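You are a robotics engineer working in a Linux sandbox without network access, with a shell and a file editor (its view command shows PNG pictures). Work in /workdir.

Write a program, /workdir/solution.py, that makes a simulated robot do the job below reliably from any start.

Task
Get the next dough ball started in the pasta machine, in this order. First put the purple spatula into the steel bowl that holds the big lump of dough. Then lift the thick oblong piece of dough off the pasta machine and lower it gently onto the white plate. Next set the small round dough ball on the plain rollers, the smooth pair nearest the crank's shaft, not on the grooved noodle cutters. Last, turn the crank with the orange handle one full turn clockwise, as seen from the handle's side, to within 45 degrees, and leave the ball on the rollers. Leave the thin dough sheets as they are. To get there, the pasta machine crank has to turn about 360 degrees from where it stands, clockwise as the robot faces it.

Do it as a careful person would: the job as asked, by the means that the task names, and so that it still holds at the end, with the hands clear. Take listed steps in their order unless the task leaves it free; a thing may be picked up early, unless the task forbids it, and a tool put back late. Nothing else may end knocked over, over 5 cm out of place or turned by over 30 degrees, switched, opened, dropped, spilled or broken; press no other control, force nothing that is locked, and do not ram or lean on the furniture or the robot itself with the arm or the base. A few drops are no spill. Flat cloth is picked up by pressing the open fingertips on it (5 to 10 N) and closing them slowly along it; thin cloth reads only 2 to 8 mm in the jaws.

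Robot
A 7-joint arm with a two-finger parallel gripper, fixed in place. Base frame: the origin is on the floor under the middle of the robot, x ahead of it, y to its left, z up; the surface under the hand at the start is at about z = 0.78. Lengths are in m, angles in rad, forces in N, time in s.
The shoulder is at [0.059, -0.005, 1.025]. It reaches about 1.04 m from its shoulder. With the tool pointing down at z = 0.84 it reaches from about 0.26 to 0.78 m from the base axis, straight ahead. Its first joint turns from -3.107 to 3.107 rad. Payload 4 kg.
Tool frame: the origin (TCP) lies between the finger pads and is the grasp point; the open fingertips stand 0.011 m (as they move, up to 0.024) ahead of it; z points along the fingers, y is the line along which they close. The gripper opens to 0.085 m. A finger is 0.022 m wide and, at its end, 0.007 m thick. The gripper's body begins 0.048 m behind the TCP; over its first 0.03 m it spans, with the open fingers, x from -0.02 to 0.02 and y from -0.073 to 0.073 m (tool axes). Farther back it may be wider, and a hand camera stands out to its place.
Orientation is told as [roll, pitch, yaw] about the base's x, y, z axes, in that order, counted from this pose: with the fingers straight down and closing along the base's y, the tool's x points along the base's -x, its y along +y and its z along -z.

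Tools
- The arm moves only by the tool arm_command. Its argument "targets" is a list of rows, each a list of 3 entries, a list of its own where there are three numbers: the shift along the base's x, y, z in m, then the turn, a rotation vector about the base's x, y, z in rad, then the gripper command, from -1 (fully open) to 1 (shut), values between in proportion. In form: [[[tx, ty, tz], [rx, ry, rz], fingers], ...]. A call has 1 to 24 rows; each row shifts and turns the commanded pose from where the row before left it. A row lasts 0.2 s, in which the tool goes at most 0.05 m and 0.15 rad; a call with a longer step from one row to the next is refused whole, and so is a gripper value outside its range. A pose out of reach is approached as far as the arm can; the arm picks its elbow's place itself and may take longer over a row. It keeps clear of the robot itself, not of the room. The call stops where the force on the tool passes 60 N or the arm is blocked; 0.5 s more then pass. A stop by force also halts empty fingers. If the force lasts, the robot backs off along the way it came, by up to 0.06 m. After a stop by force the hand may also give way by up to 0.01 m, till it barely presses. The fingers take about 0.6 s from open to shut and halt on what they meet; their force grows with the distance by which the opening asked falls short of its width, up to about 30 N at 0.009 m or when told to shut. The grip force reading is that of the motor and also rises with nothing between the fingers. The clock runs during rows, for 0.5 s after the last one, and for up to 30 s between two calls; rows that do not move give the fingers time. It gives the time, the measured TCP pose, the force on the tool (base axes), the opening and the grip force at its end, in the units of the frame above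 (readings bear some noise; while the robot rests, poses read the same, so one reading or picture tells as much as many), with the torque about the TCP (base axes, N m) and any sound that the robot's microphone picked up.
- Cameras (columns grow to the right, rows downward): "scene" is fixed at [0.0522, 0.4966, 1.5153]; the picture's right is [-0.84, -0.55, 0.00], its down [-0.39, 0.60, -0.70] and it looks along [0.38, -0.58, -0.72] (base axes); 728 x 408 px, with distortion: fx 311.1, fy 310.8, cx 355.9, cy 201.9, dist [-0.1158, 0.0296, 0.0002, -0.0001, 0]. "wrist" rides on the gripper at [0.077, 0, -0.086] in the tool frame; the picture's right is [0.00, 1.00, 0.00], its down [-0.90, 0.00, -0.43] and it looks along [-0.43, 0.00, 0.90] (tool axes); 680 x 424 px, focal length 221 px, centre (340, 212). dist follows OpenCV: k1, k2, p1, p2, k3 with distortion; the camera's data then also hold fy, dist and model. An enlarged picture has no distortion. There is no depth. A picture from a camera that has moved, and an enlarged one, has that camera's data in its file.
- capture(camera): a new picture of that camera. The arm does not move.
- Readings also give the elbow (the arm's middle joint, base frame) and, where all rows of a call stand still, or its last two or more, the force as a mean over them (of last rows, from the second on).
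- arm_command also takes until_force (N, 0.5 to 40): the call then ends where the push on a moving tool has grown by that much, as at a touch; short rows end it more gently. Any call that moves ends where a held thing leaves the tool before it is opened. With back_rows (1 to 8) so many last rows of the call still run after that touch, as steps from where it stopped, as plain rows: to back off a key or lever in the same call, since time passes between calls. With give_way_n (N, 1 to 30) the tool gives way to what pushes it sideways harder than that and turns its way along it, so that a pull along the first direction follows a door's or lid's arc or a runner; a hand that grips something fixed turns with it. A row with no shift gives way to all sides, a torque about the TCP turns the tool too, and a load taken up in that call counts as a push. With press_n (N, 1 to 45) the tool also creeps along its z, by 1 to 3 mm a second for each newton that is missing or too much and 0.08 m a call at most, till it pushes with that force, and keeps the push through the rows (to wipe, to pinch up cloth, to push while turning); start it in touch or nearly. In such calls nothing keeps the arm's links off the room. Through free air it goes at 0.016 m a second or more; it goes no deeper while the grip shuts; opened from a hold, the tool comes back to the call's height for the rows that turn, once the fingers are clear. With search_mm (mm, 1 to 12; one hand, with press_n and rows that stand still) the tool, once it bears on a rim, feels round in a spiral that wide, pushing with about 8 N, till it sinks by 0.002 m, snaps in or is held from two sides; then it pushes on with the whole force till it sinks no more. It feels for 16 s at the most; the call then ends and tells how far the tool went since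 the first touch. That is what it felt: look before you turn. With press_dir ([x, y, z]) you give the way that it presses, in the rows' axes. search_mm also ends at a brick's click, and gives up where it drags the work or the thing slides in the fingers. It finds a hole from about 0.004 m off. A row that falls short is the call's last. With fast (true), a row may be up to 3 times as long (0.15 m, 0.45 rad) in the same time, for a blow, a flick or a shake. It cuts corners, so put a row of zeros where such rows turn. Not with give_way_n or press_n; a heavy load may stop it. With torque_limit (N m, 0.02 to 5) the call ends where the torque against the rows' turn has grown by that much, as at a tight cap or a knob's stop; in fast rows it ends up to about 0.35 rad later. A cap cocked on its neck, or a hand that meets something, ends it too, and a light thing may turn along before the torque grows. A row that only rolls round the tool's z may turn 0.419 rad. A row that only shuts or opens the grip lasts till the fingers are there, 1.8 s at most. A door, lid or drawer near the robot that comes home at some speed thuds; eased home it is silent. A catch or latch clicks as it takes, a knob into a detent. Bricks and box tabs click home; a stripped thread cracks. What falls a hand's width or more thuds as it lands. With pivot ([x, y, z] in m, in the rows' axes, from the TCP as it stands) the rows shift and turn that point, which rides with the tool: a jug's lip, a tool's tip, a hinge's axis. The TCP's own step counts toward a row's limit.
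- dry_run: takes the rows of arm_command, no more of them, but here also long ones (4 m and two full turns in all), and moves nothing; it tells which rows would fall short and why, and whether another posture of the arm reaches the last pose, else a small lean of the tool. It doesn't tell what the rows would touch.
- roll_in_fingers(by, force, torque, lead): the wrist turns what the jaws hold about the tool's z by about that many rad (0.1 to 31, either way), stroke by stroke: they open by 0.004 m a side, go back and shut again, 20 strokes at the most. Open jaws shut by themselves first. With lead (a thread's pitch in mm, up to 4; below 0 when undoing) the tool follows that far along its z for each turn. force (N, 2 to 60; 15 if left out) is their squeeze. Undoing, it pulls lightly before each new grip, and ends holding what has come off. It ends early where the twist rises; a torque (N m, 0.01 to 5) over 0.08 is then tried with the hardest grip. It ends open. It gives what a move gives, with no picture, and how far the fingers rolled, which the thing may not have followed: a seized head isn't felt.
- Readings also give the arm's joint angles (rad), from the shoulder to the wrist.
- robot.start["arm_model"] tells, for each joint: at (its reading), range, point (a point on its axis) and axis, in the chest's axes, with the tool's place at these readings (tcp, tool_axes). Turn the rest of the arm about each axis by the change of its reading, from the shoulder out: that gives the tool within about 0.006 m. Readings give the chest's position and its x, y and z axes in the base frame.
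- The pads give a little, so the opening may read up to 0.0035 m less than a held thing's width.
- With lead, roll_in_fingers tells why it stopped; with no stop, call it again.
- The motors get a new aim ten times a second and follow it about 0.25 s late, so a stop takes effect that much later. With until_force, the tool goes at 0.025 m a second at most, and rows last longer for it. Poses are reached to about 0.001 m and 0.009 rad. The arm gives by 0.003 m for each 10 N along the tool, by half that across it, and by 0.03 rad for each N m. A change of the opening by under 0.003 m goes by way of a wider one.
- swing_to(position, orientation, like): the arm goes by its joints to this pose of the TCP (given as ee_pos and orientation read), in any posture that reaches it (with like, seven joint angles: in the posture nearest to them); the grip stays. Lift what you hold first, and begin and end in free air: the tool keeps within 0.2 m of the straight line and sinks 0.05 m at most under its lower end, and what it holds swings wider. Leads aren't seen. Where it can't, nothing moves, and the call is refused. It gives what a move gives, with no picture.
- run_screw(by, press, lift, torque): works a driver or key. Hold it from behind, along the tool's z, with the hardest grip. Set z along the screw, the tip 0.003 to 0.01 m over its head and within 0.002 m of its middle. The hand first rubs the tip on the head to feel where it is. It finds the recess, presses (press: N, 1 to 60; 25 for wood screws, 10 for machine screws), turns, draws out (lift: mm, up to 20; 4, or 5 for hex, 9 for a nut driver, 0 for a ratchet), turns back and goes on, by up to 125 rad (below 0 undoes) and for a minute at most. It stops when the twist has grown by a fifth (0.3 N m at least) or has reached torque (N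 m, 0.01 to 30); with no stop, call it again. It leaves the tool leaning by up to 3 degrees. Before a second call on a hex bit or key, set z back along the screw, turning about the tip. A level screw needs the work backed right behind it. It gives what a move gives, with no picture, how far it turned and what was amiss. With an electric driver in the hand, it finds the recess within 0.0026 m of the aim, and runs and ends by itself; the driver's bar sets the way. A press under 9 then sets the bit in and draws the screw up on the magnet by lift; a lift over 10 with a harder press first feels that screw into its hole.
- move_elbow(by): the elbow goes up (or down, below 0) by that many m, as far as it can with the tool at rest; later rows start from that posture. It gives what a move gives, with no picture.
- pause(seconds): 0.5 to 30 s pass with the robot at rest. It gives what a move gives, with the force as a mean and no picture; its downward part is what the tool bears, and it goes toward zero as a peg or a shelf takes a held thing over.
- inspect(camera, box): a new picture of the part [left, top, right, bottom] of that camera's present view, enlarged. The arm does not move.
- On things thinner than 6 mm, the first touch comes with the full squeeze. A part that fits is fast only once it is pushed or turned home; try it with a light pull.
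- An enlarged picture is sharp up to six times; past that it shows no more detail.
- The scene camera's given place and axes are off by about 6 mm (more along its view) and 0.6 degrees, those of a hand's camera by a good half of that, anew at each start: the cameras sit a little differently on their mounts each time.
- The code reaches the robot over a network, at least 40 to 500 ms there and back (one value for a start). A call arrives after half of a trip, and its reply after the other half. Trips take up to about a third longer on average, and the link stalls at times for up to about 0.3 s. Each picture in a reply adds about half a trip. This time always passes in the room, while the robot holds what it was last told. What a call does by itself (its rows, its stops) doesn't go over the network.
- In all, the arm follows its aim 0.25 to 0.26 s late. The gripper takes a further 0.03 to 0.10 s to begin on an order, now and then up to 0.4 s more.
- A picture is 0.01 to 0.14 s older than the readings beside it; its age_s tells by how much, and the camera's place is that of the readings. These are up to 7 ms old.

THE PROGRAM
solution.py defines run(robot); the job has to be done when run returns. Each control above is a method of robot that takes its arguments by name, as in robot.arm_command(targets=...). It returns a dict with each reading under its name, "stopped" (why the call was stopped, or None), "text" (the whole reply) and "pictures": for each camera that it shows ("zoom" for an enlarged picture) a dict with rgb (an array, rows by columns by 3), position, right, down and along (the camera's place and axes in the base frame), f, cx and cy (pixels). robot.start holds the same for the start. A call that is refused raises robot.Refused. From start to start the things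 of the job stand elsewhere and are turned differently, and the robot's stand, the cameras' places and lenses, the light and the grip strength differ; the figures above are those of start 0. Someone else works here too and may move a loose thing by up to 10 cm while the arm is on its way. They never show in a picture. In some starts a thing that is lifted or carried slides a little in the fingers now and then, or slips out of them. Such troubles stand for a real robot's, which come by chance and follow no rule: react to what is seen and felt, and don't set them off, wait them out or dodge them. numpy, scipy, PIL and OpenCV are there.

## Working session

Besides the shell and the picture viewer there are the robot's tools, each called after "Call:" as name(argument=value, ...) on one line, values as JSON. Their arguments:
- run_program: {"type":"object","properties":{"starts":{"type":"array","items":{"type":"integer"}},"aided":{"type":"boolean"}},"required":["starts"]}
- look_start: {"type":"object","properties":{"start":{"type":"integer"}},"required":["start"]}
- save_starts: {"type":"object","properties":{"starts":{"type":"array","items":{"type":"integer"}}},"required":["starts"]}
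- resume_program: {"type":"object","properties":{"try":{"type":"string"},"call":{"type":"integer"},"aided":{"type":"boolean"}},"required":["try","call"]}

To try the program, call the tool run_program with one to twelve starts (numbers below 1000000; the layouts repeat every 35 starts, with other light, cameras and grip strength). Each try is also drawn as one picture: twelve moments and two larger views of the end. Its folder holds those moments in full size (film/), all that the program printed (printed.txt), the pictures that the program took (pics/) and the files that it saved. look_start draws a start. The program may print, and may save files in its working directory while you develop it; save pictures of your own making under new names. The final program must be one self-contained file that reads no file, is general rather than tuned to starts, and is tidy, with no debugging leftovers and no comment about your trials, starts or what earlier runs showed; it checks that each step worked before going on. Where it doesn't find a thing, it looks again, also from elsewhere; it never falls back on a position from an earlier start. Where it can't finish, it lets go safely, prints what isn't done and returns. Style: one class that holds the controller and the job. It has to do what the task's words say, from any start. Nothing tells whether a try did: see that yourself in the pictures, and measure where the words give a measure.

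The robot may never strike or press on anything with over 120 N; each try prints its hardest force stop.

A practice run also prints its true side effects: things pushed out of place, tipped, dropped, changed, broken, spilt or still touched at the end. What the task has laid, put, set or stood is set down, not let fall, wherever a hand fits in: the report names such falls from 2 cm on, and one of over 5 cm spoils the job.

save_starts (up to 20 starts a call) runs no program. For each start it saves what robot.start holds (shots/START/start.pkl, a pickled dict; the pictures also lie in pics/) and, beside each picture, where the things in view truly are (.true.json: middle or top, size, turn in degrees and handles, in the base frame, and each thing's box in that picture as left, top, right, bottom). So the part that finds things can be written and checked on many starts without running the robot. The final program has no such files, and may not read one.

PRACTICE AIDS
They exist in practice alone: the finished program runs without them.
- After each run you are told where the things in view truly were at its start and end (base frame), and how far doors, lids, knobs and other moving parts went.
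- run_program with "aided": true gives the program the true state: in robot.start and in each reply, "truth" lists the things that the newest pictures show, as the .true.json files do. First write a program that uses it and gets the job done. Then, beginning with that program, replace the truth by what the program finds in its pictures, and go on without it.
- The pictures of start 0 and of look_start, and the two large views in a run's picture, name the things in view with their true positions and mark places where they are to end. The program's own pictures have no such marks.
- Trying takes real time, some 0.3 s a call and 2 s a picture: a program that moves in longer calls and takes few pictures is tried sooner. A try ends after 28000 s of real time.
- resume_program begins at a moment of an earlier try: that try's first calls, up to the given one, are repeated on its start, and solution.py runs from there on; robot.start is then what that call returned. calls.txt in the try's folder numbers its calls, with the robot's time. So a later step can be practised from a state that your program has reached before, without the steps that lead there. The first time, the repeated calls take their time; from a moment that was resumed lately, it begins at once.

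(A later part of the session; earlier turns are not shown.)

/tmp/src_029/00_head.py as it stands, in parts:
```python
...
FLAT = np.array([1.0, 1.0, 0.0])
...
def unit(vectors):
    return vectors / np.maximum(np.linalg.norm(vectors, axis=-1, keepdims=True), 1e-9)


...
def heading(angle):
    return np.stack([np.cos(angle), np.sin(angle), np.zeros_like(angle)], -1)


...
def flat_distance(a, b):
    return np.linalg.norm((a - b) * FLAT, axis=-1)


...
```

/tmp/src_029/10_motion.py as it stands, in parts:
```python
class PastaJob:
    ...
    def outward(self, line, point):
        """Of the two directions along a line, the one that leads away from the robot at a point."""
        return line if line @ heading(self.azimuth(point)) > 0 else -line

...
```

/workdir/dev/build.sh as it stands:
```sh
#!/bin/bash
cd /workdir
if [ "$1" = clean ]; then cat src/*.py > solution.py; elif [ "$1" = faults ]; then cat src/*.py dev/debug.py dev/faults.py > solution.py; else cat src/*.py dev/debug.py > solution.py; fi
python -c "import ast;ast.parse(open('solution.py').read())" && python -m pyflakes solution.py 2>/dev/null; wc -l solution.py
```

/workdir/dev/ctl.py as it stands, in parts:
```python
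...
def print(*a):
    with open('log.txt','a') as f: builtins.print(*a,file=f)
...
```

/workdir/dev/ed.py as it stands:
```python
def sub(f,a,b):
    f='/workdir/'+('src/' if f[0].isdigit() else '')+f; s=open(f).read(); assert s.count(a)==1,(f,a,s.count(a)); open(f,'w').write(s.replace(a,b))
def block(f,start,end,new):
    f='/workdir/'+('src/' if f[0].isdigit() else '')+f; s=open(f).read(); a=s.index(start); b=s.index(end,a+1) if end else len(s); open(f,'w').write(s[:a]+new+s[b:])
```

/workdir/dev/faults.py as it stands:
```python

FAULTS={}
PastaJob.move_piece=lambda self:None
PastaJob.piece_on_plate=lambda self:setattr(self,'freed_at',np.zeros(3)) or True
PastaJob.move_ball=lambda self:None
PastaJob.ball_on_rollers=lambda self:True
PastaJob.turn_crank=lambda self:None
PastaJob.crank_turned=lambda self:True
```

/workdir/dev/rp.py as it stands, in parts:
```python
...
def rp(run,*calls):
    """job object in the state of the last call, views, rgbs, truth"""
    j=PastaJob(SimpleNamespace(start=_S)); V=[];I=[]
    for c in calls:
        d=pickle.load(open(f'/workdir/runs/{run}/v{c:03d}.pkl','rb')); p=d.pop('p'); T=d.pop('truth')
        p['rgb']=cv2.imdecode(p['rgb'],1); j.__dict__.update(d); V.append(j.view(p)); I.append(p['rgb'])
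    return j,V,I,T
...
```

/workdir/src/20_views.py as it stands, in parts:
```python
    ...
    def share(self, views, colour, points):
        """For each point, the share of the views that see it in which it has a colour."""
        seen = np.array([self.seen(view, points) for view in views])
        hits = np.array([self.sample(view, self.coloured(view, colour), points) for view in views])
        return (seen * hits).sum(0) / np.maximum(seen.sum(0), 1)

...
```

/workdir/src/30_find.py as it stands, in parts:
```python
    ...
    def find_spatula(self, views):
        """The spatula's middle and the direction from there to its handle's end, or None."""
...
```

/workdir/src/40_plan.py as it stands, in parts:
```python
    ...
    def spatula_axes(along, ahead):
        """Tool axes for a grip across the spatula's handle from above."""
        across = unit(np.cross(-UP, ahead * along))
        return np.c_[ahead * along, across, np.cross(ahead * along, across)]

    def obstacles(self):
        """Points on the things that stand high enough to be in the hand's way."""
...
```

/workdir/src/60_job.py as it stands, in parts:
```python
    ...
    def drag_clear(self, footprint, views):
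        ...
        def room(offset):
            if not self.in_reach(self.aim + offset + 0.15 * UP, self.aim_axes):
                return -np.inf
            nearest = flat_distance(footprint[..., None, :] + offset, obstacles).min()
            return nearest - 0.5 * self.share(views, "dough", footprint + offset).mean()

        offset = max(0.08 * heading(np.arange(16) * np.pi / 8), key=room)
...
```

```bash
cd /workdir && grep -v HOLD runs/040_start22/log.txt | cut -c1-170 | sed -n 20,85p; echo; grep -n -B14 -A22 'fingers are empty' runs/040_start43/log.txt | cut -c1-170 | head -70
```

```text
 22  53.8   > locate_bowl
 28  63.2     = find_bowl [0.6089 0.1578 0.8727] 0.62
 28  63.2     = find_bowl [0.6085 0.1576 0.8727] 0.6
 28  63.2   = locate_bowl (view view view) 
 28  63.2   > grasp_spatula
 28  63.2     > locate_spatula
 32  71.4       = find_spatula ([ 0.6023 -0.027   0.7878] [ 0.9983 -0.0581 -0.0041]) 
 32  71.4     = locate_spatula (view view) 
 32  71.4     = roomiest ([ 0.6922 -0.0323  0.8025] <(3, 3)>) [-0.06  0.  ]
 39  87.5        CALL arm_command 3 [ 0.6924 -0.0324  0.803 ] F [-0.3, 0.5, -0.2] w 0.0368 ommanded pose now lies on the row's line, as far along as the tool got 
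 42  91.3     = take None (([ 0.6924, -0.0327,  0.804 ]), 0.0198, 21.1, [0.126, 1.014, 0.422, 1.051, -0.389, 1.152, 0.216])
 43  92.4        TRUE purple spatula [0.602, -0.027, 0.787] -4.0 0 
 44  96.4        TRUE purple spatula [0.522, -0.027, 0.784] -4.0 0 
 45  97.7        CALL arm_command 2 [ 0.6127 -0.0321  0.8076] F [0.8, -0.4, 1.2] w 0.0196 ommanded pose now lies on the row's line, as far along as the tool got 
 48 103.0     = release None (([ 0.6116, -0.0331,  0.9697]), 0.0362, 0.1, [0.171, 0.656, 0.445, 1.216, -0.274, 1.33, 0.201])
 48 103.0   > grasp_spatula
 48 103.0     > locate_spatula
 52 106.6       = find_spatula ([ 0.5226 -0.0269  0.7841] [ 0.9984 -0.0565  0.0033]) 
 56 110.5       = find_spatula ([ 0.5215 -0.0267  0.7847] [ 0.9982 -0.055   0.0229]) 
 56 110.5     = locate_spatula (view view) 
 56 110.5     = roomiest ([ 0.5229 -0.0268  0.8017] <(3, 3)>) [-0.06  0.3 ]
 63 126.6        CALL arm_command 3 [ 0.5223 -0.0269  0.8055] F [0.9, 0.3, -0.2] w 0.0362 ommanded pose now lies on the row's line, as far along as the tool got 
 66 130.2     = take None (([ 0.5222, -0.0269,  0.8066]), 0.0199, 21.0, [0.068, 0.565, 0.178, 2.098, -0.494, 0.209, 0.487])
 67 131.4        TRUE purple spatula [0.523, -0.027, 0.787] -3.0 0 
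 68 135.5        CALL arm_command 4 [ 0.5963 -0.027   0.811 ] F [0.6, -0.8, 0.0] w 0.0199 ommanded pose now lies on the row's line, as far along as the tool got 
 68 135.5        TRUE purple spatula [0.597, -0.027, 0.788] -4.0 0 
 69 136.8        CALL arm_command 2 [ 0.5963 -0.0274  0.8094] F [0.0, -0.9, -0.7] w 0.0199 ommanded pose now lies on the row's line, as far along as the tool got 
 70 138.2        TRUE purple spatula [0.597, -0.028, 0.784] -4.0 0 
 72 142.0     = release None (([ 0.5456, -0.0245,  0.9711]), 0.0362, 0.0, [0.29, 0.307, 0.449, 1.822, -0.227, 0.747, 0.208])
 72 142.0 ! move_spatula Mishap('there is no room to grip the spatula') 
 72 142.0 > recover
 74 145.5   = release None (([ 0.5344, -0.024 ,  1.0091]), 0.056, 0.0, [0.318, 0.239, 0.464, 1.778, -0.171, 0.853, 0.157])
 75 146.9 > spatula_in_bowl
 79 151.0   = find_spatula ([ 0.5956 -0.0279  0.7841] [ 0.9985 -0.0539  0.0076]) 
 79 151.0   = find_bowl [0.6091 0.1584 0.8727] 0.71
 79 151.0 = spatula_in_bowl False 
 79 151.0 > move_spatula
 79 151.0   > locate_bowl
 85 156.8     = find_bowl [0.6093 0.1587 0.8727] 0.62
 85 156.8     = find_bowl [0.6094 0.159  0.8727] 0.64
 85 156.8   = locate_bowl (view view view) 
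 85 156.8   > grasp_spatula
 85 156.8     > locate_spatula
 89 161.1       = find_spatula ([ 0.5973 -0.0275  0.7853] [ 0.9983 -0.0586 -0.0033]) 
 89 161.1     = locate_spatula (view view) 
 89 161.1     = roomiest ([ 0.6871 -0.0328  0.8025] <(3, 3)>) [-0.06  0.  ]
 97 178.4        CALL arm_command 3 [ 0.687  -0.0326  0.8028] F [-1.3, 0.3, 0.8] w 0.0363 ommanded pose now lies on the row's line, as far along as the tool got 
100 182.4     = take None (([ 0.6873, -0.0325,  0.8042]), 0.0201, 20.6, [0.124, 0.997, 0.403, 1.086, -0.372, 1.124, 0.206])
101 183.5        TRUE purple spatula [0.597, -0.028, 0.787] -4.0 0 
102 187.5        TRUE purple spatula [0.517, -0.027, 0.787] -4.0 0 
103 189.0        CALL arm_command 2 [ 0.6081 -0.0324  0.8041] F [-0.6, -0.2, -0.4] w 0.0201 ommanded pose now lies on the row's line, as far along as the tool got 
103 189.0        TRUE purple spatula [0.518, -0.027, 0.784] -4.0 0 
106 194.4     = release None (([ 0.607 , -0.0318,  0.9694]), 0.0359, 0.1, [0.173, 0.639, 0.429, 1.244, -0.257, 1.309, 0.183])
106 194.4   > grasp_spatula
106 194.4     > locate_spatula
110 197.8       = find_spatula ([ 0.5171 -0.027   0.7829] [ 0.9983 -0.0577  0.0129]) 
114 202.6       = find_spatula ([ 0.5171 -0.0273  0.7837] [ 0.9984 -0.0557  0.0104]) 
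114 202.6     = locate_spatula (view view) 
114 202.6     = roomiest ([ 0.5241 -0.0276  0.8025] <(3, 3)>) [-0.06  0.  ]
120 217.9        CALL arm_command 3 [ 0.5242 -0.0283  0.8029] F [-0.5, 0.7, 1.1] w 0.0359 ommanded pose now lies on the row's line, as far along as the tool got 
123 221.8     = take None (([ 0.524 , -0.0284,  0.8042]), 0.02, 20.9, [0.18, 0.691, 0.37, 1.777, -0.351, 0.74, 0.321])
124 224.4        TRUE purple spatula [0.518, -0.028, 0.823] -4.0 0 
124 224.4   = grasp_spatula (1.0000 [-0.007  -0.0008  0.0205]) 
124 224.4   = spatula_rest ([0.6745 0.1423 0.8701] [0.8149 0.5445 0.1987]) 
125 226.3      TRUE purple spatula [0.518, -0.028, 0.949] -4.0 0 
126 228.3      TRUE purple spatula [0.542, -0.007, 0.911] 33.0 0 

42- 48 102.1   = grasp_spatula (1.0000 [-0.0067 -0.0007  0.0215]) 
43- 48 102.1   = spatula_rest ([0.5314 0.0811 0.8712] [ 0.1912 -0.9612  0.1987]) 
44- 49 103.3      HOLD 0.0196 36.8
45- 49 103.3      TRUE purple spatula [0.59, -0.178, 0.938] 11.0 10 
46- 50 106.8      HOLD 0.0196 36.6
47- 50 106.8      TRUE purple spatula [0.582, -0.113, 0.906] -79.0 10 
48- 51 108.8      HOLD 0.0196 36.2
49- 51 108.8      TRUE purple spatula [0.531, 0.078, 0.907] -79.0 14 
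50- 52 108.8   = ring_stays True 
51- 53 110.5      HOLD 0.0196 36.7
52- 53 110.5      TRUE purple spatula [0.532, 0.077, 0.894] -79.0 26 
53- 54 112.8      CALL arm_command 2.5 [0.5302 0.0791 0.9014] F [0.1, 0.6, 0.4] w 0.0 e held thing left the tool; the commanded pose is now the measured one 
54- 54 112.8      HOLD 0.0 29.6
55- 54 112.8      TRUE purple spatula [0.526, 0.077, 0.868] -82.0 28 
56: 54 112.8 ! move_spatula Mishap('the fingers are empty') 
57- 54 112.8 > recover
58- 57 116.6   = release None (([0.5277, 0.0922, 0.9688]), 0.0299, 0.0, [0.641, 0.501, 0.49, 1.522, -0.021, 1.173, -1.566])
59- 58 118.0 > spatula_in_bowl
60- 62 123.2   = find_spatula ([0.5253 0.0762 0.8709] [ 0.1366 -0.9476  0.2889]) 
61- 62 123.2   = find_bowl [0.5716 0.1349 0.8717] 0.68
62- 62 123.2 = spatula_in_bowl True 
63- 62 123.2 > move_piece
64- 62 123.2   > locate_plate
65- 64 126.5     = find_plate [ 0.3233 -0.153   0.7977] 0.81
66- 64 126.5   = locate_plate (view) 
67- 68 131.0   = piece_on_guide -0.0370 
68- 68 131.0   > pinch_piece_on_guide
69- 74 139.7        CALL arm_command 3 [ 0.5796 -0.4464  0.9212] F [-0.9, 1.8, 1.6] w 0.0362 ommanded pose now lies on the row's line, as far along as the tool got 
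70- 75 141.7        CALL arm_command  [ 0.5807 -0.4446  0.9234] F [1.1, 3.8, 4.7] w 0.0084  
71- 75 141.7        TRUE flattened dough piece [0.584, -0.447, 0.905]   
72- 76 142.8        CALL arm_command  [ 0.5806 -0.4451  0.9237] F [0.8, 3.4, 4.9] w 0.0081  
73- 76 142.8        HOLD 0.0081 4.1
74- 76 142.8     = take None (([ 0.5806, -0.4451,  0.9237]), 0.0081, 4.1, [-0.339, 0.895, 0.546, 1.004, -0.124, 1.096, 0.654])
75- 77 144.4        HOLD 0.0076 2.9
76- 77 144.4        TRUE flattened dough piece [0.584, -0.454, 0.911]   
77- 78 146.1        HOLD 0.0076 2.5
78- 78 146.1        TRUE flattened dough piece [0.585, -0.456, 0.952]   
```

```bash
cd /workdir && python - <<'E'
import sys; sys.path.insert(0,'dev')
from ed import *
sub('60_job.py','''            nearest = flat_distance(footprint[..., None, :] + offset, obstacles).min()
            return nearest - 0.5 * self.share(views, "dough", footprint + offset).mean()
''','''            gaps = flat_distance(footprint[..., None, :] + offset, obstacles).min((1, 2))
            on_dough = self.share(views, "dough", footprint + offset).mean()
            return gaps[len(gaps) // 2] + 4 * min(gaps.min(), 0.015) - on_dough
''')
E
cat > /tmp/t17.py <<'E'
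import sys; sys.path.insert(0,'/workdir/dev')
from rp import *
for run,cs in (('040_start22',(30,32)),('040_start22',(54,56)),('039_start22',(30,32)),('039_start22',(56,58))):
    j,V,I,T=rp(run,*cs); middle,along=j.find_spatula(V); along=unit(along*FLAT)
    spine = middle + np.linspace(-0.11, 0.12, 24)[:, None] * along
    square = j.spatula_axes(j.outward(along, middle), 1)
    pads = np.array([(x, y, 0) for x in (-0.01, 0.01) for y in (-0.022, 0.022)]) @ square.T
    fp=spine[:,None]+pads; ob=j.obstacles(); out=[]
    for off in 0.08*heading(np.arange(16)*np.pi/8):
        gaps=flat_distance(fp[...,None,:]+off,ob).min((1,2)); d=j.share(V,'dough',fp+off).mean()
        out.append((round(gaps[12]+4*min(gaps.min(),0.015)-d,3),(middle+off)[:2].round(3).tolist(),gaps[12].round(3),gaps.min().round(3),d.round(3)))
    print(run,middle); [print('  ',*o) for o in sorted(out,reverse=True)[:4]]
E
python /tmp/t17.py
```

```text
040_start22 [ 0.6023 -0.027   0.7878]
   0.127 [0.528, -0.058] 0.077 0.03 0.01
   0.117 [0.546, -0.084] 0.098 0.027 0.042
   0.114 [0.682, -0.027] 0.054 0.032 0.0
   0.111 [0.522, -0.027] 0.051 0.042 0.0
040_start22 [ 0.5215 -0.0267  0.7847]
   0.131 [0.441, -0.027] 0.071 0.026 0.0
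   0.127 [0.448, 0.004] 0.067 0.017 0.0
   0.109 [0.521, -0.107] 0.106 0.006 0.021
   0.097 [0.601, -0.027] 0.037 0.037 0.0
039_start22 [ 0.5342 -0.0173  0.7832]
   0.118 [0.454, -0.017] 0.079 0.01 0.0
   0.116 [0.608, -0.048] 0.056 0.055 0.0
   0.109 [0.504, -0.091] 0.096 0.003 0.0
   0.108 [0.534, -0.097] 0.112 0.004 0.021
039_start22 [ 0.6066 -0.0473  0.7836]
   0.132 [0.687, -0.047] 0.072 0.069 0.0
   0.132 [0.533, -0.078] 0.093 0.01 0.0
   0.127 [0.527, -0.047] 0.067 0.02 0.0
   0.112 [0.55, -0.104] 0.115 0.019 0.062
```

```bash
cd /workdir && dev/build.sh; awk 'length>100' src/*.py
```

```text
1422 solution.py
```

Call:
run_program(starts=[127,105,107,108,110,111,112,115,116,118,121,122], aided=true)

```text
start 127: the program ran to its end; ended at 308 s after 189 calls; force stops 0; side effects: none; picture: runs/041_start127/film.png
truly, at the start (base frame, m): purple spatula middle [0.602, -0.027, 0.784], turned -4.0 degrees; floury dough bowl middle [0.608, 0.158, 0.827], turned -90.0 degrees; flattened dough piece middle [0.532, -0.447, 0.901]; side plate middle [0.318, -0.168, 0.79], turned 168.0 degrees; dough ball middle [0.864, 0.007, 0.795]; pasta machine rollers top [0.566, -0.434, 0.893], turned -93.0 degrees; pasta machine crank middle [0.503, -0.395, 0.871], turned to -0.0 degrees (shut 0.0, open 360.0); dough lump middle [0.616, 0.174, 0.827]
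truly, at the end (base frame, m): purple spatula middle [0.676, 0.141, 0.867], turned 32.0 degrees; floury dough bowl middle [0.608, 0.158, 0.827], turned -90.0 degrees; flattened dough piece middle [0.333, -0.151, 0.793]; side plate middle [0.318, -0.168, 0.79], turned 168.0 degrees; dough ball middle [0.567, -0.431, 0.91]; pasta machine rollers top [0.566, -0.434, 0.893], turned -93.0 degrees; pasta machine crank middle [0.503, -0.395, 0.872], turned to 363.1 degrees (shut 0.0, open 360.0); dough lump middle [0.616, 0.174, 0.827]; dough sheet middle [0.676, -0.185, 0.782]; dough sheet middle [0.74, -0.185, 0.782]
truly, parts that move: pasta machine crank turns from 0 (shut) to 360 (open) degrees: -0 at the start, -0.5 to 363.2 on the way, 363.1 at the end; plain roller turns from 0 (shut) to 360 (open) degrees: -0 at the start, -0.5 to 363.2 on the way, 363.1 at the end; thickness dial turns from 0 (shut) to 270 (open) degrees: 45 at the start, 45 to 45 on the way, 45 at the end; right wide noodle roller turns from 0 (shut) to 360 (open) degrees: 0 at the start, 0 to 0 on the way, 0 at the end; right fine noodle roller turns from 0 (shut) to 360 (open) degrees: 0 at the start, 0 to 0 on the way, 0 at the end; left wide noodle roller turns from 0 (shut) to 360 (open) degrees: 0 at the start, 0 to 0 on the way, 0 at the end; left fine noodle roller turns from 0 (shut) to 360 (open) degrees: 0 at the start, 0 to 0 on the way, 0 at the end
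The job is done.

start 105: the program ran to its end; ended at 335 s after 167 calls; force stops 0; side effects: none; picture: runs/041_start105/film.png
truly, at the start (base frame, m): purple spatula middle [0.599, -0.142, 0.784], turned 69.0 degrees; floury dough bowl middle [0.646, 0.18, 0.827], turned 153.0 degrees; flattened dough piece middle [0.532, -0.397, 0.901]; side plate middle [0.329, 0.061, 0.79], turned -25.0 degrees; dough ball middle [0.864, 0.057, 0.795]; pasta machine rollers top [0.566, -0.384, 0.893], turned -93.0 degrees; pasta machine crank middle [0.503, -0.345, 0.871], turned to -0.0 degrees (shut 0.0, open 360.0); plain roller middle [0.566, -0.398, 0.88], turned to -0.0 degrees (shut 0.0, open 360.0); left wide noodle roller middle [0.563, -0.45, 0.887], turned to 0.0 degrees (shut 0.0, open 360.0)
truly, at the end (base frame, m): purple spatula middle [0.595, 0.222, 0.87], turned 89.0 degrees; floury dough bowl middle [0.646, 0.18, 0.827], turned 153.0 degrees; flattened dough piece middle [0.328, 0.079, 0.793]; side plate middle [0.329, 0.061, 0.79], turned -25.0 degrees; dough ball middle [0.566, -0.383, 0.912]; pasta machine rollers top [0.566, -0.384, 0.893], turned -93.0 degrees; pasta machine crank middle [0.503, -0.345, 0.872], turned to 362.4 degrees (shut 0.0, open 360.0); plain roller middle [0.566, -0.398, 0.88], turned to 362.4 degrees (shut 0.0, open 360.0); dough sheet middle [0.676, -0.135, 0.782]; thickness dial middle [0.668, -0.386, 0.88], turned to 45.0 degrees (shut 0.0, open 270.0); left wide noodle roller middle [0.563, -0.45, 0.887], turned to 0.0 degrees (shut 0.0, open 360.0); dough sheet middle [0.74, -0.136, 0.782]; right wide noodle roller middle [0.562, -0.467, 0.887], turned to 0.0 degrees (shut 0.0,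 open 360.0); dough lump middle [0.657, 0.166, 0.827]; left fine noodle roller middle [0.561, -0.485, 0.887], turned to 0.0 degrees (shut 0.0, open 360.0); right fine noodle roller middle [0.56, -0.502, 0.887], turned to 0.0 degrees (shut 0.0, open 360.0)
truly, parts that move: pasta machine crank turns from 0 (shut) to 360 (open) degrees: -0 at the start, -0.5 to 362.4 on the way, 362.4 at the end; plain roller turns from 0 (shut) to 360 (open) degrees: -0 at the start, -0.5 to 362.4 on the way, 362.4 at the end; left wide noodle roller turns from 0 (shut) to 360 (open) degrees: 0 at the start, 0 to 0 on the way, 0 at the end; thickness dial turns from 0 (shut) to 270 (open) degrees: 45 at the start, 45 to 45 on the way, 45 at the end; right wide noodle roller turns from 0 (shut) to 360 (open) degrees: 0 at the start, 0 to 0 on the way, 0 at the end; left fine noodle roller turns from 0 (shut) to 360 (open) degrees: 0 at the start, 0 to 0 on the way, 0 at the end; right fine noodle roller turns from 0 (shut) to 360 (open) degrees: 0 at the start, 0 to 0 on the way, 0 at the end
The job is done.

start 107: the program ran to its end; ended at 306 s after 199 calls; force stops 0; side effects: none; picture: runs/041_start107/film.png
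truly, at the start (base frame, m): purple spatula middle [0.45, -0.196, 0.784], turned 149.0 degrees; floury dough bowl middle [0.628, 0.122, 0.827], turned 12.0 degrees; flattened dough piece middle [0.532, -0.447, 0.901]; side plate middle [0.334, 0.155, 0.79], turned -77.0 degrees; dough ball middle [0.864, 0.007, 0.795]; pasta machine rollers top [0.566, -0.434, 0.893], turned -93.0 degrees; pasta machine crank middle [0.503, -0.395, 0.871], turned to -0.0 degrees (shut 0.0, open 360.0); dough lump middle [0.611, 0.126, 0.827]
truly, at the end (base frame, m): purple spatula middle [0.616, 0.181, 0.868], turned 148.0 degrees; floury dough bowl middle [0.628, 0.122, 0.827], turned 12.0 degrees; flattened dough piece middle [0.329, 0.171, 0.793]; side plate middle [0.334, 0.155, 0.79], turned -77.0 degrees; dough ball middle [0.565, -0.433, 0.911]; pasta machine rollers top [0.566, -0.434, 0.893], turned -93.0 degrees; pasta machine crank middle [0.503, -0.395, 0.872], turned to 362.1 degrees (shut 0.0, open 360.0); plain roller middle [0.566, -0.448, 0.88], turned to 362.1 degrees (shut 0.0, open 360.0); dough sheet middle [0.676, -0.185, 0.782]; thickness dial middle [0.668, -0.436, 0.88], turned to 45.0 degrees (shut 0.0, open 270.0); left wide noodle roller middle [0.563, -0.5, 0.887], turned to 0.0 degrees (shut 0.0, open 360.0); dough sheet middle [0.74, -0.186, 0.782]; right wide noodle roller middle [0.562, -0.517, 0.887], turned to 0.0 degrees (shut 0.0, open 360.0); left fine noodle roller middle [0.561, -0.535, 0.887], turned to 0.0 degrees (shut 0.0, open 360.0); dough lump middle [0.611, 0.125, 0.827]; right fine noodle roller middle [0.56, -0.552, 0.887], turned to 0.0 degrees (shut 0.0, open 360.0)
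truly, parts that move: pasta machine crank turns from 0 (shut) to 360 (open) degrees: -0 at the start, -0.4 to 362.1 on the way, 362.1 at the end; plain roller turns from 0 (shut) to 360 (open) degrees: -0 at the start, -0.4 to 362.1 on the way, 362.1 at the end; thickness dial turns from 0 (shut) to 270 (open) degrees: 45 at the start, 45 to 45 on the way, 45 at the end; right wide noodle roller turns from 0 (shut) to 360 (open) degrees: 0 at the start, 0 to 0 on the way, 0 at the end; left wide noodle roller turns from 0 (shut) to 360 (open) degrees: 0 at the start, 0 to 0 on the way, 0 at the end; left fine noodle roller turns from 0 (shut) to 360 (open) degrees: 0 at the start, 0 to 0 on the way, 0 at the end; right fine noodle roller turns from 0 (shut) to 360 (open) degrees: 0 at the start, 0 to 0 on the way, 0 at the end
Starting over: the fingers are empty.
The job is done.

start 108: the program ran to its end; ended at 273 s after 175 calls; force stops 0; side effects: none; picture: runs/041_start108/film.png
truly, at the start (base frame, m): purple spatula middle [0.536, -0.233, 0.784], turned -83.0 degrees; floury dough bowl middle [0.629, 0.109, 0.827], turned 107.0 degrees; flattened dough piece middle [0.532, -0.447, 0.901]; side plate middle [0.289, 0.089, 0.79], turned -179.0 degrees; dough ball middle [0.864, 0.007, 0.795]; pasta machine rollers top [0.566, -0.434, 0.893], turned -93.0 degrees; pasta machine crank middle [0.503, -0.395, 0.871], turned to -0.0 degrees (shut 0.0, open 360.0)
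truly, at the end (base frame, m): purple spatula middle [0.662, 0.16, 0.867], turned 7.0 degrees; floury dough bowl middle [0.629, 0.109, 0.827], turned 107.0 degrees; flattened dough piece middle [0.29, 0.095, 0.793]; side plate middle [0.289, 0.089, 0.79], turned -179.0 degrees; dough ball middle [0.568, -0.433, 0.912]; pasta machine rollers top [0.566, -0.434, 0.893], turned -93.0 degrees; pasta machine crank middle [0.503, -0.395, 0.872], turned to 362.9 degrees (shut 0.0, open 360.0); dough lump middle [0.627, 0.091, 0.827]; dough sheet middle [0.676, -0.185, 0.782]; dough sheet middle [0.74, -0.186, 0.782]; plain roller middle [0.566, -0.448, 0.88], turned to 362.9 degrees (shut 0.0, open 360.0); thickness dial middle [0.668, -0.436, 0.88], turned to 45.0 degrees (shut 0.0, open 270.0); dough sheet middle [0.804, -0.176, 0.782]
truly, parts that move: pasta machine crank turns from 0 (shut) to 360 (open) degrees: -0 at the start, -0.4 to 362.9 on the way, 362.9 at the end; plain roller turns from 0 (shut) to 360 (open) degrees: -0 at the start, -0.4 to 362.9 on the way, 362.9 at the end; thickness dial turns from 0 (shut) to 270 (open) degrees: 45 at the start, 45 to 45 on the way, 45 at the end; right wide noodle roller turns from 0 (shut) to 360 (open) degrees: 0 at the start, 0 to 0 on the way, 0 at the end; left fine noodle roller turns from 0 (shut) to 360 (open) degrees: 0 at the start, 0 to 0 on the way, 0 at the end; right fine noodle roller turns from 0 (shut) to 360 (open) degrees: 0 at the start, 0 to 0 on the way, 0 at the end; left wide noodle roller turns from 0 (shut) to 360 (open) degrees: 0 at the start, 0 to 0 on the way, 0 at the end
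The job is done.

start 110: the program ran to its end; ended at 309 s after 176 calls; force stops 0; side effects: none; picture: runs/041_start110/film.png
truly, at the start (base frame, m): purple spatula middle [0.583, -0.112, 0.787], turned 118.0 degrees; floury dough bowl middle [0.608, 0.208, 0.827], turned -90.0 degrees; flattened dough piece middle [0.532, -0.397, 0.901]; side plate middle [0.283, -0.082, 0.79], turned 4.0 degrees; dough ball middle [0.864, 0.057, 0.795]; pasta machine rollers top [0.566, -0.384, 0.893], turned -93.0 degrees; pasta machine crank middle [0.503, -0.345, 0.871], turned to -0.0 degrees (shut 0.0, open 360.0); plain roller middle [0.566, -0.398, 0.88], turned to -0.0 degrees (shut 0.0, open 360.0)
truly, at the end (base frame, m): purple spatula middle [0.56, 0.179, 0.867], turned 161.0 degrees; floury dough bowl middle [0.608, 0.209, 0.827], turned -90.0 degrees; flattened dough piece middle [0.294, -0.069, 0.793]; side plate middle [0.283, -0.082, 0.79], turned 4.0 degrees; dough ball middle [0.569, -0.382, 0.911]; pasta machine rollers top [0.566, -0.384, 0.893], turned -93.0 degrees; pasta machine crank middle [0.503, -0.344, 0.873], turned to 364.1 degrees (shut 0.0, open 360.0); dough sheet middle [0.681, -0.133, 0.784]; plain roller middle [0.566, -0.398, 0.88], turned to 364.1 degrees (shut 0.0, open 360.0); dough sheet middle [0.74, -0.135, 0.782]; left wide noodle roller middle [0.563, -0.449, 0.887], turned to 0.0 degrees (shut 0.0, open 360.0); dough lump middle [0.616, 0.226, 0.827]; dough sheet middle [0.804, -0.126, 0.782]; right wide noodle roller middle [0.562, -0.466, 0.887], turned to 0.0 degrees (shut 0.0, open 360.0); left fine noodle roller middle [0.561, -0.485, 0.887], turned to 0.0 degrees (shut 0.0, open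 360.0)
truly, parts that move: pasta machine crank turns from 0 (shut) to 360 (open) degrees: -0 at the start, -0.5 to 364.1 on the way, 364.1 at the end; plain roller turns from 0 (shut) to 360 (open) degrees: -0 at the start, -0.5 to 364.1 on the way, 364.1 at the end; thickness dial turns from 0 (shut) to 270 (open) degrees: 45 at the start, 45 to 45 on the way, 45 at the end; right wide noodle roller turns from 0 (shut) to 360 (open) degrees: 0 at the start, 0 to 0 on the way, 0 at the end; left fine noodle roller turns from 0 (shut) to 360 (open) degrees: 0 at the start, 0 to 0 on the way, 0 at the end; right fine noodle roller turns from 0 (shut) to 360 (open) degrees: 0 at the start, 0 to 0 on the way, 0 at the end; left wide noodle roller turns from 0 (shut) to 360 (open) degrees: 0 at the start, 0 to 0 on the way, 0 at the end
The job is done.

start 111: the program ran to its end; ended at 311 s after 202 calls; force stops 0; side effects: none; picture: runs/041_start111/film.png
truly, at the start (base frame, m): purple spatula middle [0.533, -0.216, 0.784], turned 88.0 degrees; floury dough bowl middle [0.649, 0.142, 0.827], turned 10.0 degrees; flattened dough piece middle [0.532, -0.447, 0.901]; side plate middle [0.304, -0.109, 0.79], turned 158.0 degrees; dough ball middle [0.864, 0.007, 0.795]; pasta machine rollers top [0.566, -0.434, 0.893], turned -93.0 degrees; pasta machine crank middle [0.503, -0.395, 0.871], turned to -0.0 degrees (shut 0.0, open 360.0)
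truly, at the end (base frame, m): purple spatula middle [0.631, 0.195, 0.869], turned 156.0 degrees; floury dough bowl middle [0.649, 0.142, 0.827], turned 10.0 degrees; flattened dough piece middle [0.312, -0.098, 0.794]; side plate middle [0.304, -0.109, 0.79], turned 158.0 degrees; dough ball middle [0.568, -0.433, 0.911]; pasta machine rollers top [0.566, -0.434, 0.893], turned -93.0 degrees; pasta machine crank middle [0.503, -0.395, 0.872], turned to 362.0 degrees (shut 0.0, open 360.0); plain roller middle [0.566, -0.448, 0.88], turned to 362.0 degrees (shut 0.0, open 360.0); left wide noodle roller middle [0.563, -0.5, 0.887], turned to 0.0 degrees (shut 0.0, open 360.0); dough sheet middle [0.676, -0.185, 0.782]; thickness dial middle [0.668, -0.436, 0.88], turned to 45.0 degrees (shut 0.0, open 270.0); right wide noodle roller middle [0.562, -0.517, 0.887], turned to 0.0 degrees (shut 0.0, open 360.0); left fine noodle roller middle [0.561, -0.535, 0.887], turned to 0.0 degrees (shut 0.0, open 360.0); dough sheet middle [0.74, -0.186, 0.782]; right fine noodle roller middle [0.56, -0.552, 0.887], turned to 0.0 degrees (shut 0.0, open 360.0)
truly, parts that move: pasta machine crank turns from 0 (shut) to 360 (open) degrees: -0 at the start, -0.5 to 362.1 on the way, 362 at the end; plain roller turns from 0 (shut) to 360 (open) degrees: -0 at the start, -0.5 to 362.1 on the way, 362 at the end; left wide noodle roller turns from 0 (shut) to 360 (open) degrees: 0 at the start, 0 to 0 on the way, 0 at the end; thickness dial turns from 0 (shut) to 270 (open) degrees: 45 at the start, 45 to 45 on the way, 45 at the end; right wide noodle roller turns from 0 (shut) to 360 (open) degrees: 0 at the start, 0 to 0 on the way, 0 at the end; left fine noodle roller turns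 from 0 (shut) to 360 (open) degrees: 0 at the start, 0 to 0 on the way, 0 at the end; right fine noodle roller turns from 0 (shut) to 360 (open) degrees: 0 at the start, 0 to 0 on the way, 0 at the end
Starting over: the fingers are empty.
The job is done.

start 112: the program ran to its end; ended at 341 s after 224 calls; force stops 0; side effects: none; picture: runs/041_start112/film.png
truly, at the start (base frame, m): purple spatula middle [0.532, -0.083, 0.784], turned 61.0 degrees; floury dough bowl middle [0.608, 0.208, 0.827], turned -90.0 degrees; flattened dough piece middle [0.532, -0.397, 0.901]; side plate middle [0.299, 0.035, 0.79], turned -69.0 degrees; dough ball middle [0.864, 0.057, 0.795]; pasta machine rollers top [0.566, -0.384, 0.893], turned -93.0 degrees; pasta machine crank middle [0.503, -0.345, 0.871], turned to -0.0 degrees (shut 0.0, open 360.0); dough lump middle [0.616, 0.224, 0.827]
truly, at the end (base frame, m): purple spatula middle [0.667, 0.215, 0.868], turned 53.0 degrees; floury dough bowl middle [0.608, 0.208, 0.827], turned -90.0 degrees; flattened dough piece middle [0.3, 0.05, 0.793]; side plate middle [0.299, 0.035, 0.79], turned -69.0 degrees; dough ball middle [0.569, -0.383, 0.914]; pasta machine rollers top [0.566, -0.384, 0.893], turned -93.0 degrees; pasta machine crank middle [0.503, -0.345, 0.871], turned to 360.6 degrees (shut 0.0, open 360.0); dough sheet middle [0.676, -0.135, 0.782]; plain roller middle [0.566, -0.398, 0.88], turned to 360.6 degrees (shut 0.0, open 360.0); dough sheet middle [0.74, -0.136, 0.782]; left wide noodle roller middle [0.563, -0.45, 0.887], turned to 0.0 degrees (shut 0.0, open 360.0); dough lump middle [0.616, 0.224, 0.827]; right wide noodle roller middle [0.562, -0.467,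 0.887], turned to 0.0 degrees (shut 0.0, open 360.0); dough sheet middle [0.804, -0.126, 0.782]; left fine noodle roller middle [0.561, -0.485, 0.887], turned to 0.0 degrees (shut 0.0, open 360.0)
truly, parts that move: pasta machine crank turns from 0 (shut) to 360 (open) degrees: -0 at the start, -0.4 to 360.6 on the way, 360.6 at the end; plain roller turns from 0 (shut) to 360 (open) degrees: -0 at the start, -0.4 to 360.6 on the way, 360.6 at the end; thickness dial turns from 0 (shut) to 270 (open) degrees: 45 at the start, 45 to 45 on the way, 45 at the end; right wide noodle roller turns from 0 (shut) to 360 (open) degrees: 0 at the start, 0 to 0 on the way, 0 at the end; left fine noodle roller turns from 0 (shut) to 360 (open) degrees: 0 at the start, 0 to 0 on the way, 0 at the end; right fine noodle roller turns from 0 (shut) to 360 (open) degrees: 0 at the start, 0 to 0 on the way, 0 at the end; left wide noodle roller turns from 0 (shut) to 360 (open) degrees: 0 at the start, 0 to 0 on the way, 0 at the end
Starting over: the fingers are empty.
Starting over: the fingers are empty.
The job is done.

start 115: the program ran to its end; ended at 267 s after 167 calls; force stops 0; side effects: none; picture: runs/041_start115/film.png
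truly, at the start (base frame, m): purple spatula middle [0.592, -0.211, 0.784], turned 100.0 degrees; floury dough bowl middle [0.608, 0.158, 0.827], turned -90.0 degrees; flattened dough piece middle [0.532, -0.447, 0.901]; side plate middle [0.33, -0.06, 0.79], turned -90.0 degrees; dough ball middle [0.864, 0.007, 0.795]; pasta machine rollers top [0.566, -0.434, 0.893], turned -93.0 degrees; pasta machine crank middle [0.503, -0.395, 0.871], turned to -0.0 degrees (shut 0.0, open 360.0)
truly, at the end (base frame, m): purple spatula middle [0.567, 0.122, 0.867], turned 171.0 degrees; floury dough bowl middle [0.608, 0.158, 0.827], turned -90.0 degrees; flattened dough piece middle [0.336, -0.047, 0.793]; side plate middle [0.33, -0.06, 0.79], turned -90.0 degrees; dough ball middle [0.566, -0.433, 0.911]; pasta machine rollers top [0.566, -0.434, 0.893], turned -93.0 degrees; pasta machine crank middle [0.503, -0.395, 0.871], turned to 360.4 degrees (shut 0.0, open 360.0); dough sheet middle [0.676, -0.185, 0.782]; plain roller middle [0.566, -0.448, 0.88], turned to 360.4 degrees (shut 0.0, open 360.0); thickness dial middle [0.668, -0.436, 0.88], turned to 45.0 degrees (shut 0.0, open 270.0); dough sheet middle [0.74, -0.186, 0.782]; left wide noodle roller middle [0.563, -0.5, 0.887], turned to 0.0 degrees (shut 0.0, open 360.0); right wide noodle roller middle [0.562, -0.517, 0.887], turned to 0.0 degrees (shut 0.0, open 360.0); left fine noodle roller middle [0.561, -0.535, 0.887], turned to 0.0 degrees (shut 0.0, open 360.0); dough lump middle [0.616, 0.174, 0.827]; dough sheet middle [0.804, -0.176, 0.782]
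truly, parts that move: pasta machine crank turns from 0 (shut) to 360 (open) degrees: -0 at the start, -0.6 to 360.5 on the way, 360.4 at the end; plain roller turns from 0 (shut) to 360 (open) degrees: -0 at the start, -0.6 to 360.5 on the way, 360.4 at the end; thickness dial turns from 0 (shut) to 270 (open) degrees: 45 at the start, 45 to 45 on the way, 45 at the end; left wide noodle roller turns from 0 (shut) to 360 (open) degrees: 0 at the start, 0 to 0 on the way, 0 at the end; right wide noodle roller turns from 0 (shut) to 360 (open) degrees: 0 at the start, 0 to 0 on the way, 0 at the end; left fine noodle roller turns from 0 (shut) to 360 (open) degrees: 0 at the start, 0 to 0 on the way, 0 at the end; right fine noodle roller turns from 0 (shut) to 360 (open) degrees: 0 at the start, 0 to 0 on the way, 0 at the end
The job is done.

start 116: the program ran to its end; ended at 323 s after 170 calls; force stops 0; side effects: none; picture: runs/041_start116/film.png
truly, at the start (base frame, m): purple spatula middle [0.522, -0.196, 0.784], turned -151.0 degrees; floury dough bowl middle [0.625, 0.08, 0.827], turned 84.0 degrees; flattened dough piece middle [0.532, -0.447, 0.901]; side plate middle [0.33, -0.06, 0.79], turned -90.0 degrees; dough ball middle [0.864, 0.007, 0.795]; pasta machine rollers top [0.566, -0.434, 0.893], turned -93.0 degrees; pasta machine crank middle [0.503, -0.395, 0.871], turned to -0.0 degrees (shut 0.0, open 360.0); dough lump middle [0.616, 0.065, 0.827]
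truly, at the end (base frame, m): purple spatula middle [0.56, 0.097, 0.868], turned -149.0 degrees; floury dough bowl middle [0.625, 0.08, 0.827], turned 84.0 degrees; flattened dough piece middle [0.338, -0.044, 0.793]; side plate middle [0.33, -0.06, 0.79], turned -90.0 degrees; dough ball middle [0.567, -0.433, 0.911]; pasta machine rollers top [0.566, -0.434, 0.893], turned -93.0 degrees; pasta machine crank middle [0.503, -0.395, 0.872], turned to 362.9 degrees (shut 0.0, open 360.0); dough lump middle [0.616, 0.065, 0.827]; dough sheet middle [0.676, -0.185, 0.782]; dough sheet middle [0.74, -0.186, 0.782]; plain roller middle [0.566, -0.448, 0.88], turned to 362.9 degrees (shut 0.0, open 360.0); thickness dial middle [0.668, -0.436, 0.88], turned to 45.0 degrees (shut 0.0, open 270.0); dough sheet middle [0.804, -0.176, 0.782]; left wide noodle roller middle [0.563, -0.5, 0.887], turned to 0.0 degrees (shut 0.0, open 360.0)
truly, parts that move: pasta machine crank turns from 0 (shut) to 360 (open) degrees: -0 at the start, -0.4 to 362.9 on the way, 362.9 at the end; plain roller turns from 0 (shut) to 360 (open) degrees: -0 at the start, -0.4 to 362.9 on the way, 362.9 at the end; thickness dial turns from 0 (shut) to 270 (open) degrees: 45 at the start, 45 to 45 on the way, 45 at the end; right wide noodle roller turns from 0 (shut) to 360 (open) degrees: 0 at the start, 0 to 0 on the way, 0 at the end; left fine noodle roller turns from 0 (shut) to 360 (open) degrees: 0 at the start, 0 to 0 on the way, 0 at the end; right fine noodle roller turns from 0 (shut) to 360 (open) degrees: 0 at the start, 0 to 0 on the way, 0 at the end; left wide noodle roller turns from 0 (shut) to 360 (open) degrees: 0 at the start, 0 to 0 on the way, 0 at the end
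The job is done.

start 118: the program ran to its end; ended at 334 s after 174 calls; force stops 0; side effects: none; picture: runs/041_start118/film.png
truly, at the start (base frame, m): purple spatula middle [0.335, -0.214, 0.784], turned 171.0 degrees; floury dough bowl middle [0.615, 0.096, 0.827], turned 85.0 degrees; flattened dough piece middle [0.532, -0.447, 0.901]; side plate middle [0.306, 0.073, 0.79], turned 48.0 degrees; dough ball middle [0.864, 0.007, 0.795]; pasta machine rollers top [0.566, -0.434, 0.893], turned -93.0 degrees; pasta machine crank middle [0.503, -0.395, 0.871], turned to -0.0 degrees (shut 0.0, open 360.0)
truly, at the end (base frame, m): purple spatula middle [0.549, 0.112, 0.867], turned -148.0 degrees; floury dough bowl middle [0.615, 0.096, 0.827], turned 85.0 degrees; flattened dough piece middle [0.305, 0.091, 0.793]; side plate middle [0.306, 0.073, 0.79], turned 48.0 degrees; dough ball middle [0.568, -0.431, 0.91]; pasta machine rollers top [0.566, -0.434, 0.893], turned -93.0 degrees; pasta machine crank middle [0.503, -0.395, 0.873], turned to 363.8 degrees (shut 0.0, open 360.0); plain roller middle [0.566, -0.448, 0.88], turned to 363.8 degrees (shut 0.0, open 360.0); left wide noodle roller middle [0.563, -0.499, 0.887], turned to 0.0 degrees (shut 0.0, open 360.0); thickness dial middle [0.668, -0.436, 0.88], turned to 45.0 degrees (shut 0.0, open 270.0); dough sheet middle [0.676, -0.185, 0.782]; right wide noodle roller middle [0.562, -0.516, 0.887], turned to 0.0 degrees (shut 0.0, open 360.0); left fine noodle roller middle [0.561, -0.535, 0.887], turned to 0.0 degrees (shut 0.0, open 360.0); right fine noodle roller middle [0.56, -0.552, 0.887], turned to 0.0 degrees (shut 0.0, open 360.0); dough sheet middle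 [0.74, -0.185, 0.782]; dough lump middle [0.606, 0.081, 0.827]
truly, parts that move: pasta machine crank turns from 0 (shut) to 360 (open) degrees: -0 at the start, -0.7 to 363.8 on the way, 363.8 at the end; plain roller turns from 0 (shut) to 360 (open) degrees: -0 at the start, -0.7 to 363.8 on the way, 363.8 at the end; thickness dial turns from 0 (shut) to 270 (open) degrees: 45 at the start, 45 to 45 on the way, 45 at the end; right wide noodle roller turns from 0 (shut) to 360 (open) degrees: 0 at the start, 0 to 0 on the way, 0 at the end; left wide noodle roller turns from 0 (shut) to 360 (open) degrees: 0 at the start, 0 to 0 on the way, 0 at the end; left fine noodle roller turns from 0 (shut) to 360 (open) degrees: 0 at the start, 0 to 0 on the way, 0 at the end; right fine noodle roller turns from 0 (shut) to 360 (open) degrees: 0 at the start, 0 to 0 on the way, 0 at the end
The job is done.

start 121: the program ran to its end; ended at 294 s after 175 calls; force stops 0; side effects: none; picture: runs/041_start121/film.png
truly, at the start (base frame, m): purple spatula middle [0.387, -0.232, 0.784], turned -4.0 degrees; floury dough bowl middle [0.692, 0.109, 0.827], turned -170.0 degrees; flattened dough piece middle [0.532, -0.447, 0.901]; side plate middle [0.307, 0.066, 0.79], turned 102.0 degrees; dough ball middle [0.864, 0.007, 0.795]; pasta machine rollers top [0.566, -0.434, 0.893], turned -93.0 degrees; pasta machine crank middle [0.503, -0.395, 0.871], turned to -0.0 degrees (shut 0.0, open 360.0)
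truly, at the end (base frame, m): purple spatula middle [0.644, 0.141, 0.868], turned 98.0 degrees; floury dough bowl middle [0.692, 0.109, 0.827], turned -170.0 degrees; flattened dough piece middle [0.306, 0.081, 0.793]; side plate middle [0.307, 0.066, 0.79], turned 102.0 degrees; dough ball middle [0.567, -0.432, 0.91]; pasta machine rollers top [0.566, -0.434, 0.893], turned -93.0 degrees; pasta machine crank middle [0.503, -0.395, 0.873], turned to 364.1 degrees (shut 0.0, open 360.0); plain roller middle [0.566, -0.448, 0.88], turned to 364.1 degrees (shut 0.0, open 360.0); left wide noodle roller middle [0.563, -0.5, 0.887], turned to 0.0 degrees (shut 0.0, open 360.0); right wide noodle roller middle [0.562, -0.517, 0.887], turned to 0.0 degrees (shut 0.0, open 360.0); thickness dial middle [0.668, -0.436, 0.88], turned to 45.0 degrees (shut 0.0, open 270.0); left fine noodle roller middle [0.561, -0.535, 0.887], turned to 0.0 degrees (shut 0.0, open 360.0); right fine noodle roller middle [0.56, -0.552, 0.887], turned to 0.0 degrees (shut 0.0, open 360.0); dough sheet middle [0.676, -0.185, 0.782]; baking powder lid middle [0.75, -0.485, 0.884], turned 100.0 degrees; dough sheet middle [0.74, -0.186, 0.782]
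truly, parts that move: pasta machine crank turns from 0 (shut) to 360 (open) degrees: -0 at the start, -0.5 to 364.1 on the way, 364.1 at the end; plain roller turns from 0 (shut) to 360 (open) degrees: -0 at the start, -0.5 to 364.1 on the way, 364.1 at the end; right wide noodle roller turns from 0 (shut) to 360 (open) degrees: 0 at the start, 0 to 0 on the way, 0 at the end; left fine noodle roller turns from 0 (shut) to 360 (open) degrees: 0 at the start, 0 to 0 on the way, 0 at the end; thickness dial turns from 0 (shut) to 270 (open) degrees: 45 at the start, 45 to 45 on the way, 45 at the end; right fine noodle roller turns from 0 (shut) to 360 (open) degrees: 0 at the start, 0 to 0 on the way, 0 at the end; left wide noodle roller turns from 0 (shut) to 360 (open) degrees: 0 at the start, 0 to 0 on the way, 0 at the end
The job is done.

start 122: the program ran to its end; ended at 296 s after 170 calls; force stops 0; side effects: none; picture: runs/041_start122/film.png
truly, at the start (base frame, m): purple spatula middle [0.556, -0.173, 0.784], turned 107.0 degrees; floury dough bowl middle [0.653, 0.132, 0.827], turned 78.0 degrees; flattened dough piece middle [0.532, -0.447, 0.901]; side plate middle [0.326, -0.003, 0.79], turned 114.0 degrees; dough ball middle [0.864, 0.007, 0.795]; pasta machine rollers top [0.566, -0.434, 0.893], turned -93.0 degrees; pasta machine crank middle [0.503, -0.395, 0.871], turned to -0.0 degrees (shut 0.0, open 360.0)
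truly, at the end (base frame, m): purple spatula middle [0.595, 0.136, 0.868], turned -137.0 degrees; floury dough bowl middle [0.653, 0.132, 0.827], turned 78.0 degrees; flattened dough piece middle [0.33, 0.016, 0.793]; side plate middle [0.326, -0.003, 0.79], turned 114.0 degrees; dough ball middle [0.569, -0.433, 0.911]; pasta machine rollers top [0.566, -0.434, 0.893], turned -93.0 degrees; pasta machine crank middle [0.503, -0.395, 0.872], turned to 362.5 degrees (shut 0.0, open 360.0); dough sheet middle [0.676, -0.185, 0.782]; plain roller middle [0.566, -0.448, 0.88], turned to 362.5 degrees (shut 0.0, open 360.0); thickness dial middle [0.668, -0.436, 0.88], turned to 45.0 degrees (shut 0.0, open 270.0); dough sheet middle [0.74, -0.185, 0.782]; left wide noodle roller middle [0.563, -0.499, 0.887], turned to 0.0 degrees (shut 0.0, open 360.0); dough lump middle [0.643, 0.117, 0.827]; right wide noodle roller middle [0.562, -0.516, 0.887], turned to 0.0 degrees (shut 0.0, open 360.0); left fine noodle roller middle [0.561, -0.535, 0.887], turned to 0.0 degrees (shut 0.0, open 360.0); dough sheet middle [0.804, -0.176, 0.782]
truly, parts that move: pasta machine crank turns from 0 (shut) to 360 (open) degrees: -0 at the start, -0.4 to 362.5 on the way, 362.5 at the end; plain roller turns from 0 (shut) to 360 (open) degrees: -0 at the start, -0.4 to 362.5 on the way, 362.5 at the end; thickness dial turns from 0 (shut) to 270 (open) degrees: 45 at the start, 45 to 45 on the way, 45 at the end; left wide noodle roller turns from 0 (shut) to 360 (open) degrees: 0 at the start, 0 to 0 on the way, 0 at the end; right wide noodle roller turns from 0 (shut) to 360 (open) degrees: 0 at the start, 0 to 0 on the way, 0 at the end; left fine noodle roller turns from 0 (shut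) to 360 (open) degrees: 0 at the start, 0 to 0 on the way, 0 at the end; right fine noodle roller turns from 0 (shut) to 360 (open) degrees: 0 at the start, 0 to 0 on the way, 0 at the end
The job is done.
```

```bash
cd /workdir && for s in 107 111 112; do echo == $s; grep -B9 '! move_.*fingers are empty' runs/041_start$s/log.txt | grep -v '! grasp' | cut -c1-150; done
```

```text
== 107
 28  45.9     > locate_spatula
 32  52.6       = find_spatula ([ 0.4501 -0.1961  0.7877] [-0.8638  0.5039 -0.0038]) 
 32  52.6     = locate_spatula (view view) 
 32  52.6     = roomiest ([ 0.444  -0.1926  0.8017] <(3, 3)>) [-0.53  0.  ]
 38  64.1        TRUE purple spatula [0.474, -0.135, 0.784] 150.0 0 
 41  68.5        CALL arm_command 3 [ 0.4446 -0.1953  0.803 ] F [-0.8, -0.1, 0.4] w 0.0365 ommanded pose now lies on the row's line, as far along as t
 44  71.6        HOLD 0.0 25.7
 44  71.6     ! take Mishap('the fingers are empty') 
 44  71.6 ! move_spatula Mishap('the fingers are empty') 
== 111
 44  72.7        HOLD 0.0201 23.8
 44  72.7     = take None (([ 0.5315, -0.2087,  0.8044]), 0.0201, 23.8, [-0.211, 0.77, 0.344, 1.588, -0.319, 0.84, -0.918])
 45  74.3        HOLD 0.0201 23.6
 45  74.3        TRUE purple spatula [0.533, -0.215, 0.823] 88.0 0 
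 45  74.3   = grasp_spatula (-1.0000 [0.0081 0.0002 0.0201]) 
 45  74.3   = spatula_rest ([0.6327 0.1913 0.8735] [-0.9055  0.3751  0.1987]) 
 46  76.3      CALL arm_command  [ 0.5315 -0.2075  0.9714] F [0.4, -0.1, -1.0] w 0.0001 e held thing left the tool; the commanded pose is now the meas
 46  76.3      HOLD 0.0001 19.7
 46  76.3      TRUE purple spatula [0.523, -0.207, 0.784] 99.0 0 
 46  76.3 ! move_spatula Mishap('the fingers are empty') 
== 112
 99 152.4   = find_ball [0.8622 0.0613 0.7963] 0.61
102 157.6      TRUE dough ball [0.864, 0.061, 0.796]   
103 158.6      HOLD 0.0284 2.7
103 158.6   = take None (([0.8583, 0.0615, 0.8078]), 0.0284, 2.7, [0.194, 1.194, 0.426, 0.679, -0.475, 0.969, 0.183])
104 160.4      CALL arm_command  [0.8482 0.06   0.8358] F [-0.3, 1.6, -0.1] w 0.0275 e held thing left the tool; the commanded pose is now the measure
104 160.4      HOLD 0.0275 0.0
104 160.4      TRUE dough ball [0.855, 0.059, 0.797]   
105 161.2      HOLD 0.0236 0.1
106 162.0      HOLD 0.0195 0.8
106 162.0 ! move_ball Mishap('the fingers are empty') 
--
122 180.3     = find_ball [0.6683 0.1816 0.8651] 0.56
122 180.3   = locate_ball [0.6683 0.1816 0.8651] 
125 185.1   = find_ball [0.6741 0.1889 0.8651] 0.36
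127 188.9      CALL arm_command 3 [0.6724 0.1839 0.8877] F [0.8, -0.6, 0.3] w 0.06 ommanded pose now lies on the row's line, as far along as the tool 
128 189.7      TRUE purple spatula [0.665, 0.215, 0.868] 54.0 23 
130 191.9      HOLD 0.0275 0.1
131 192.8      HOLD 0.0233 0.1
132 194.1      HOLD 0.02 0.1
132 194.1   ! take Mishap('the fingers are empty') 
132 194.1 ! move_ball Mishap('the fingers are empty') 
```

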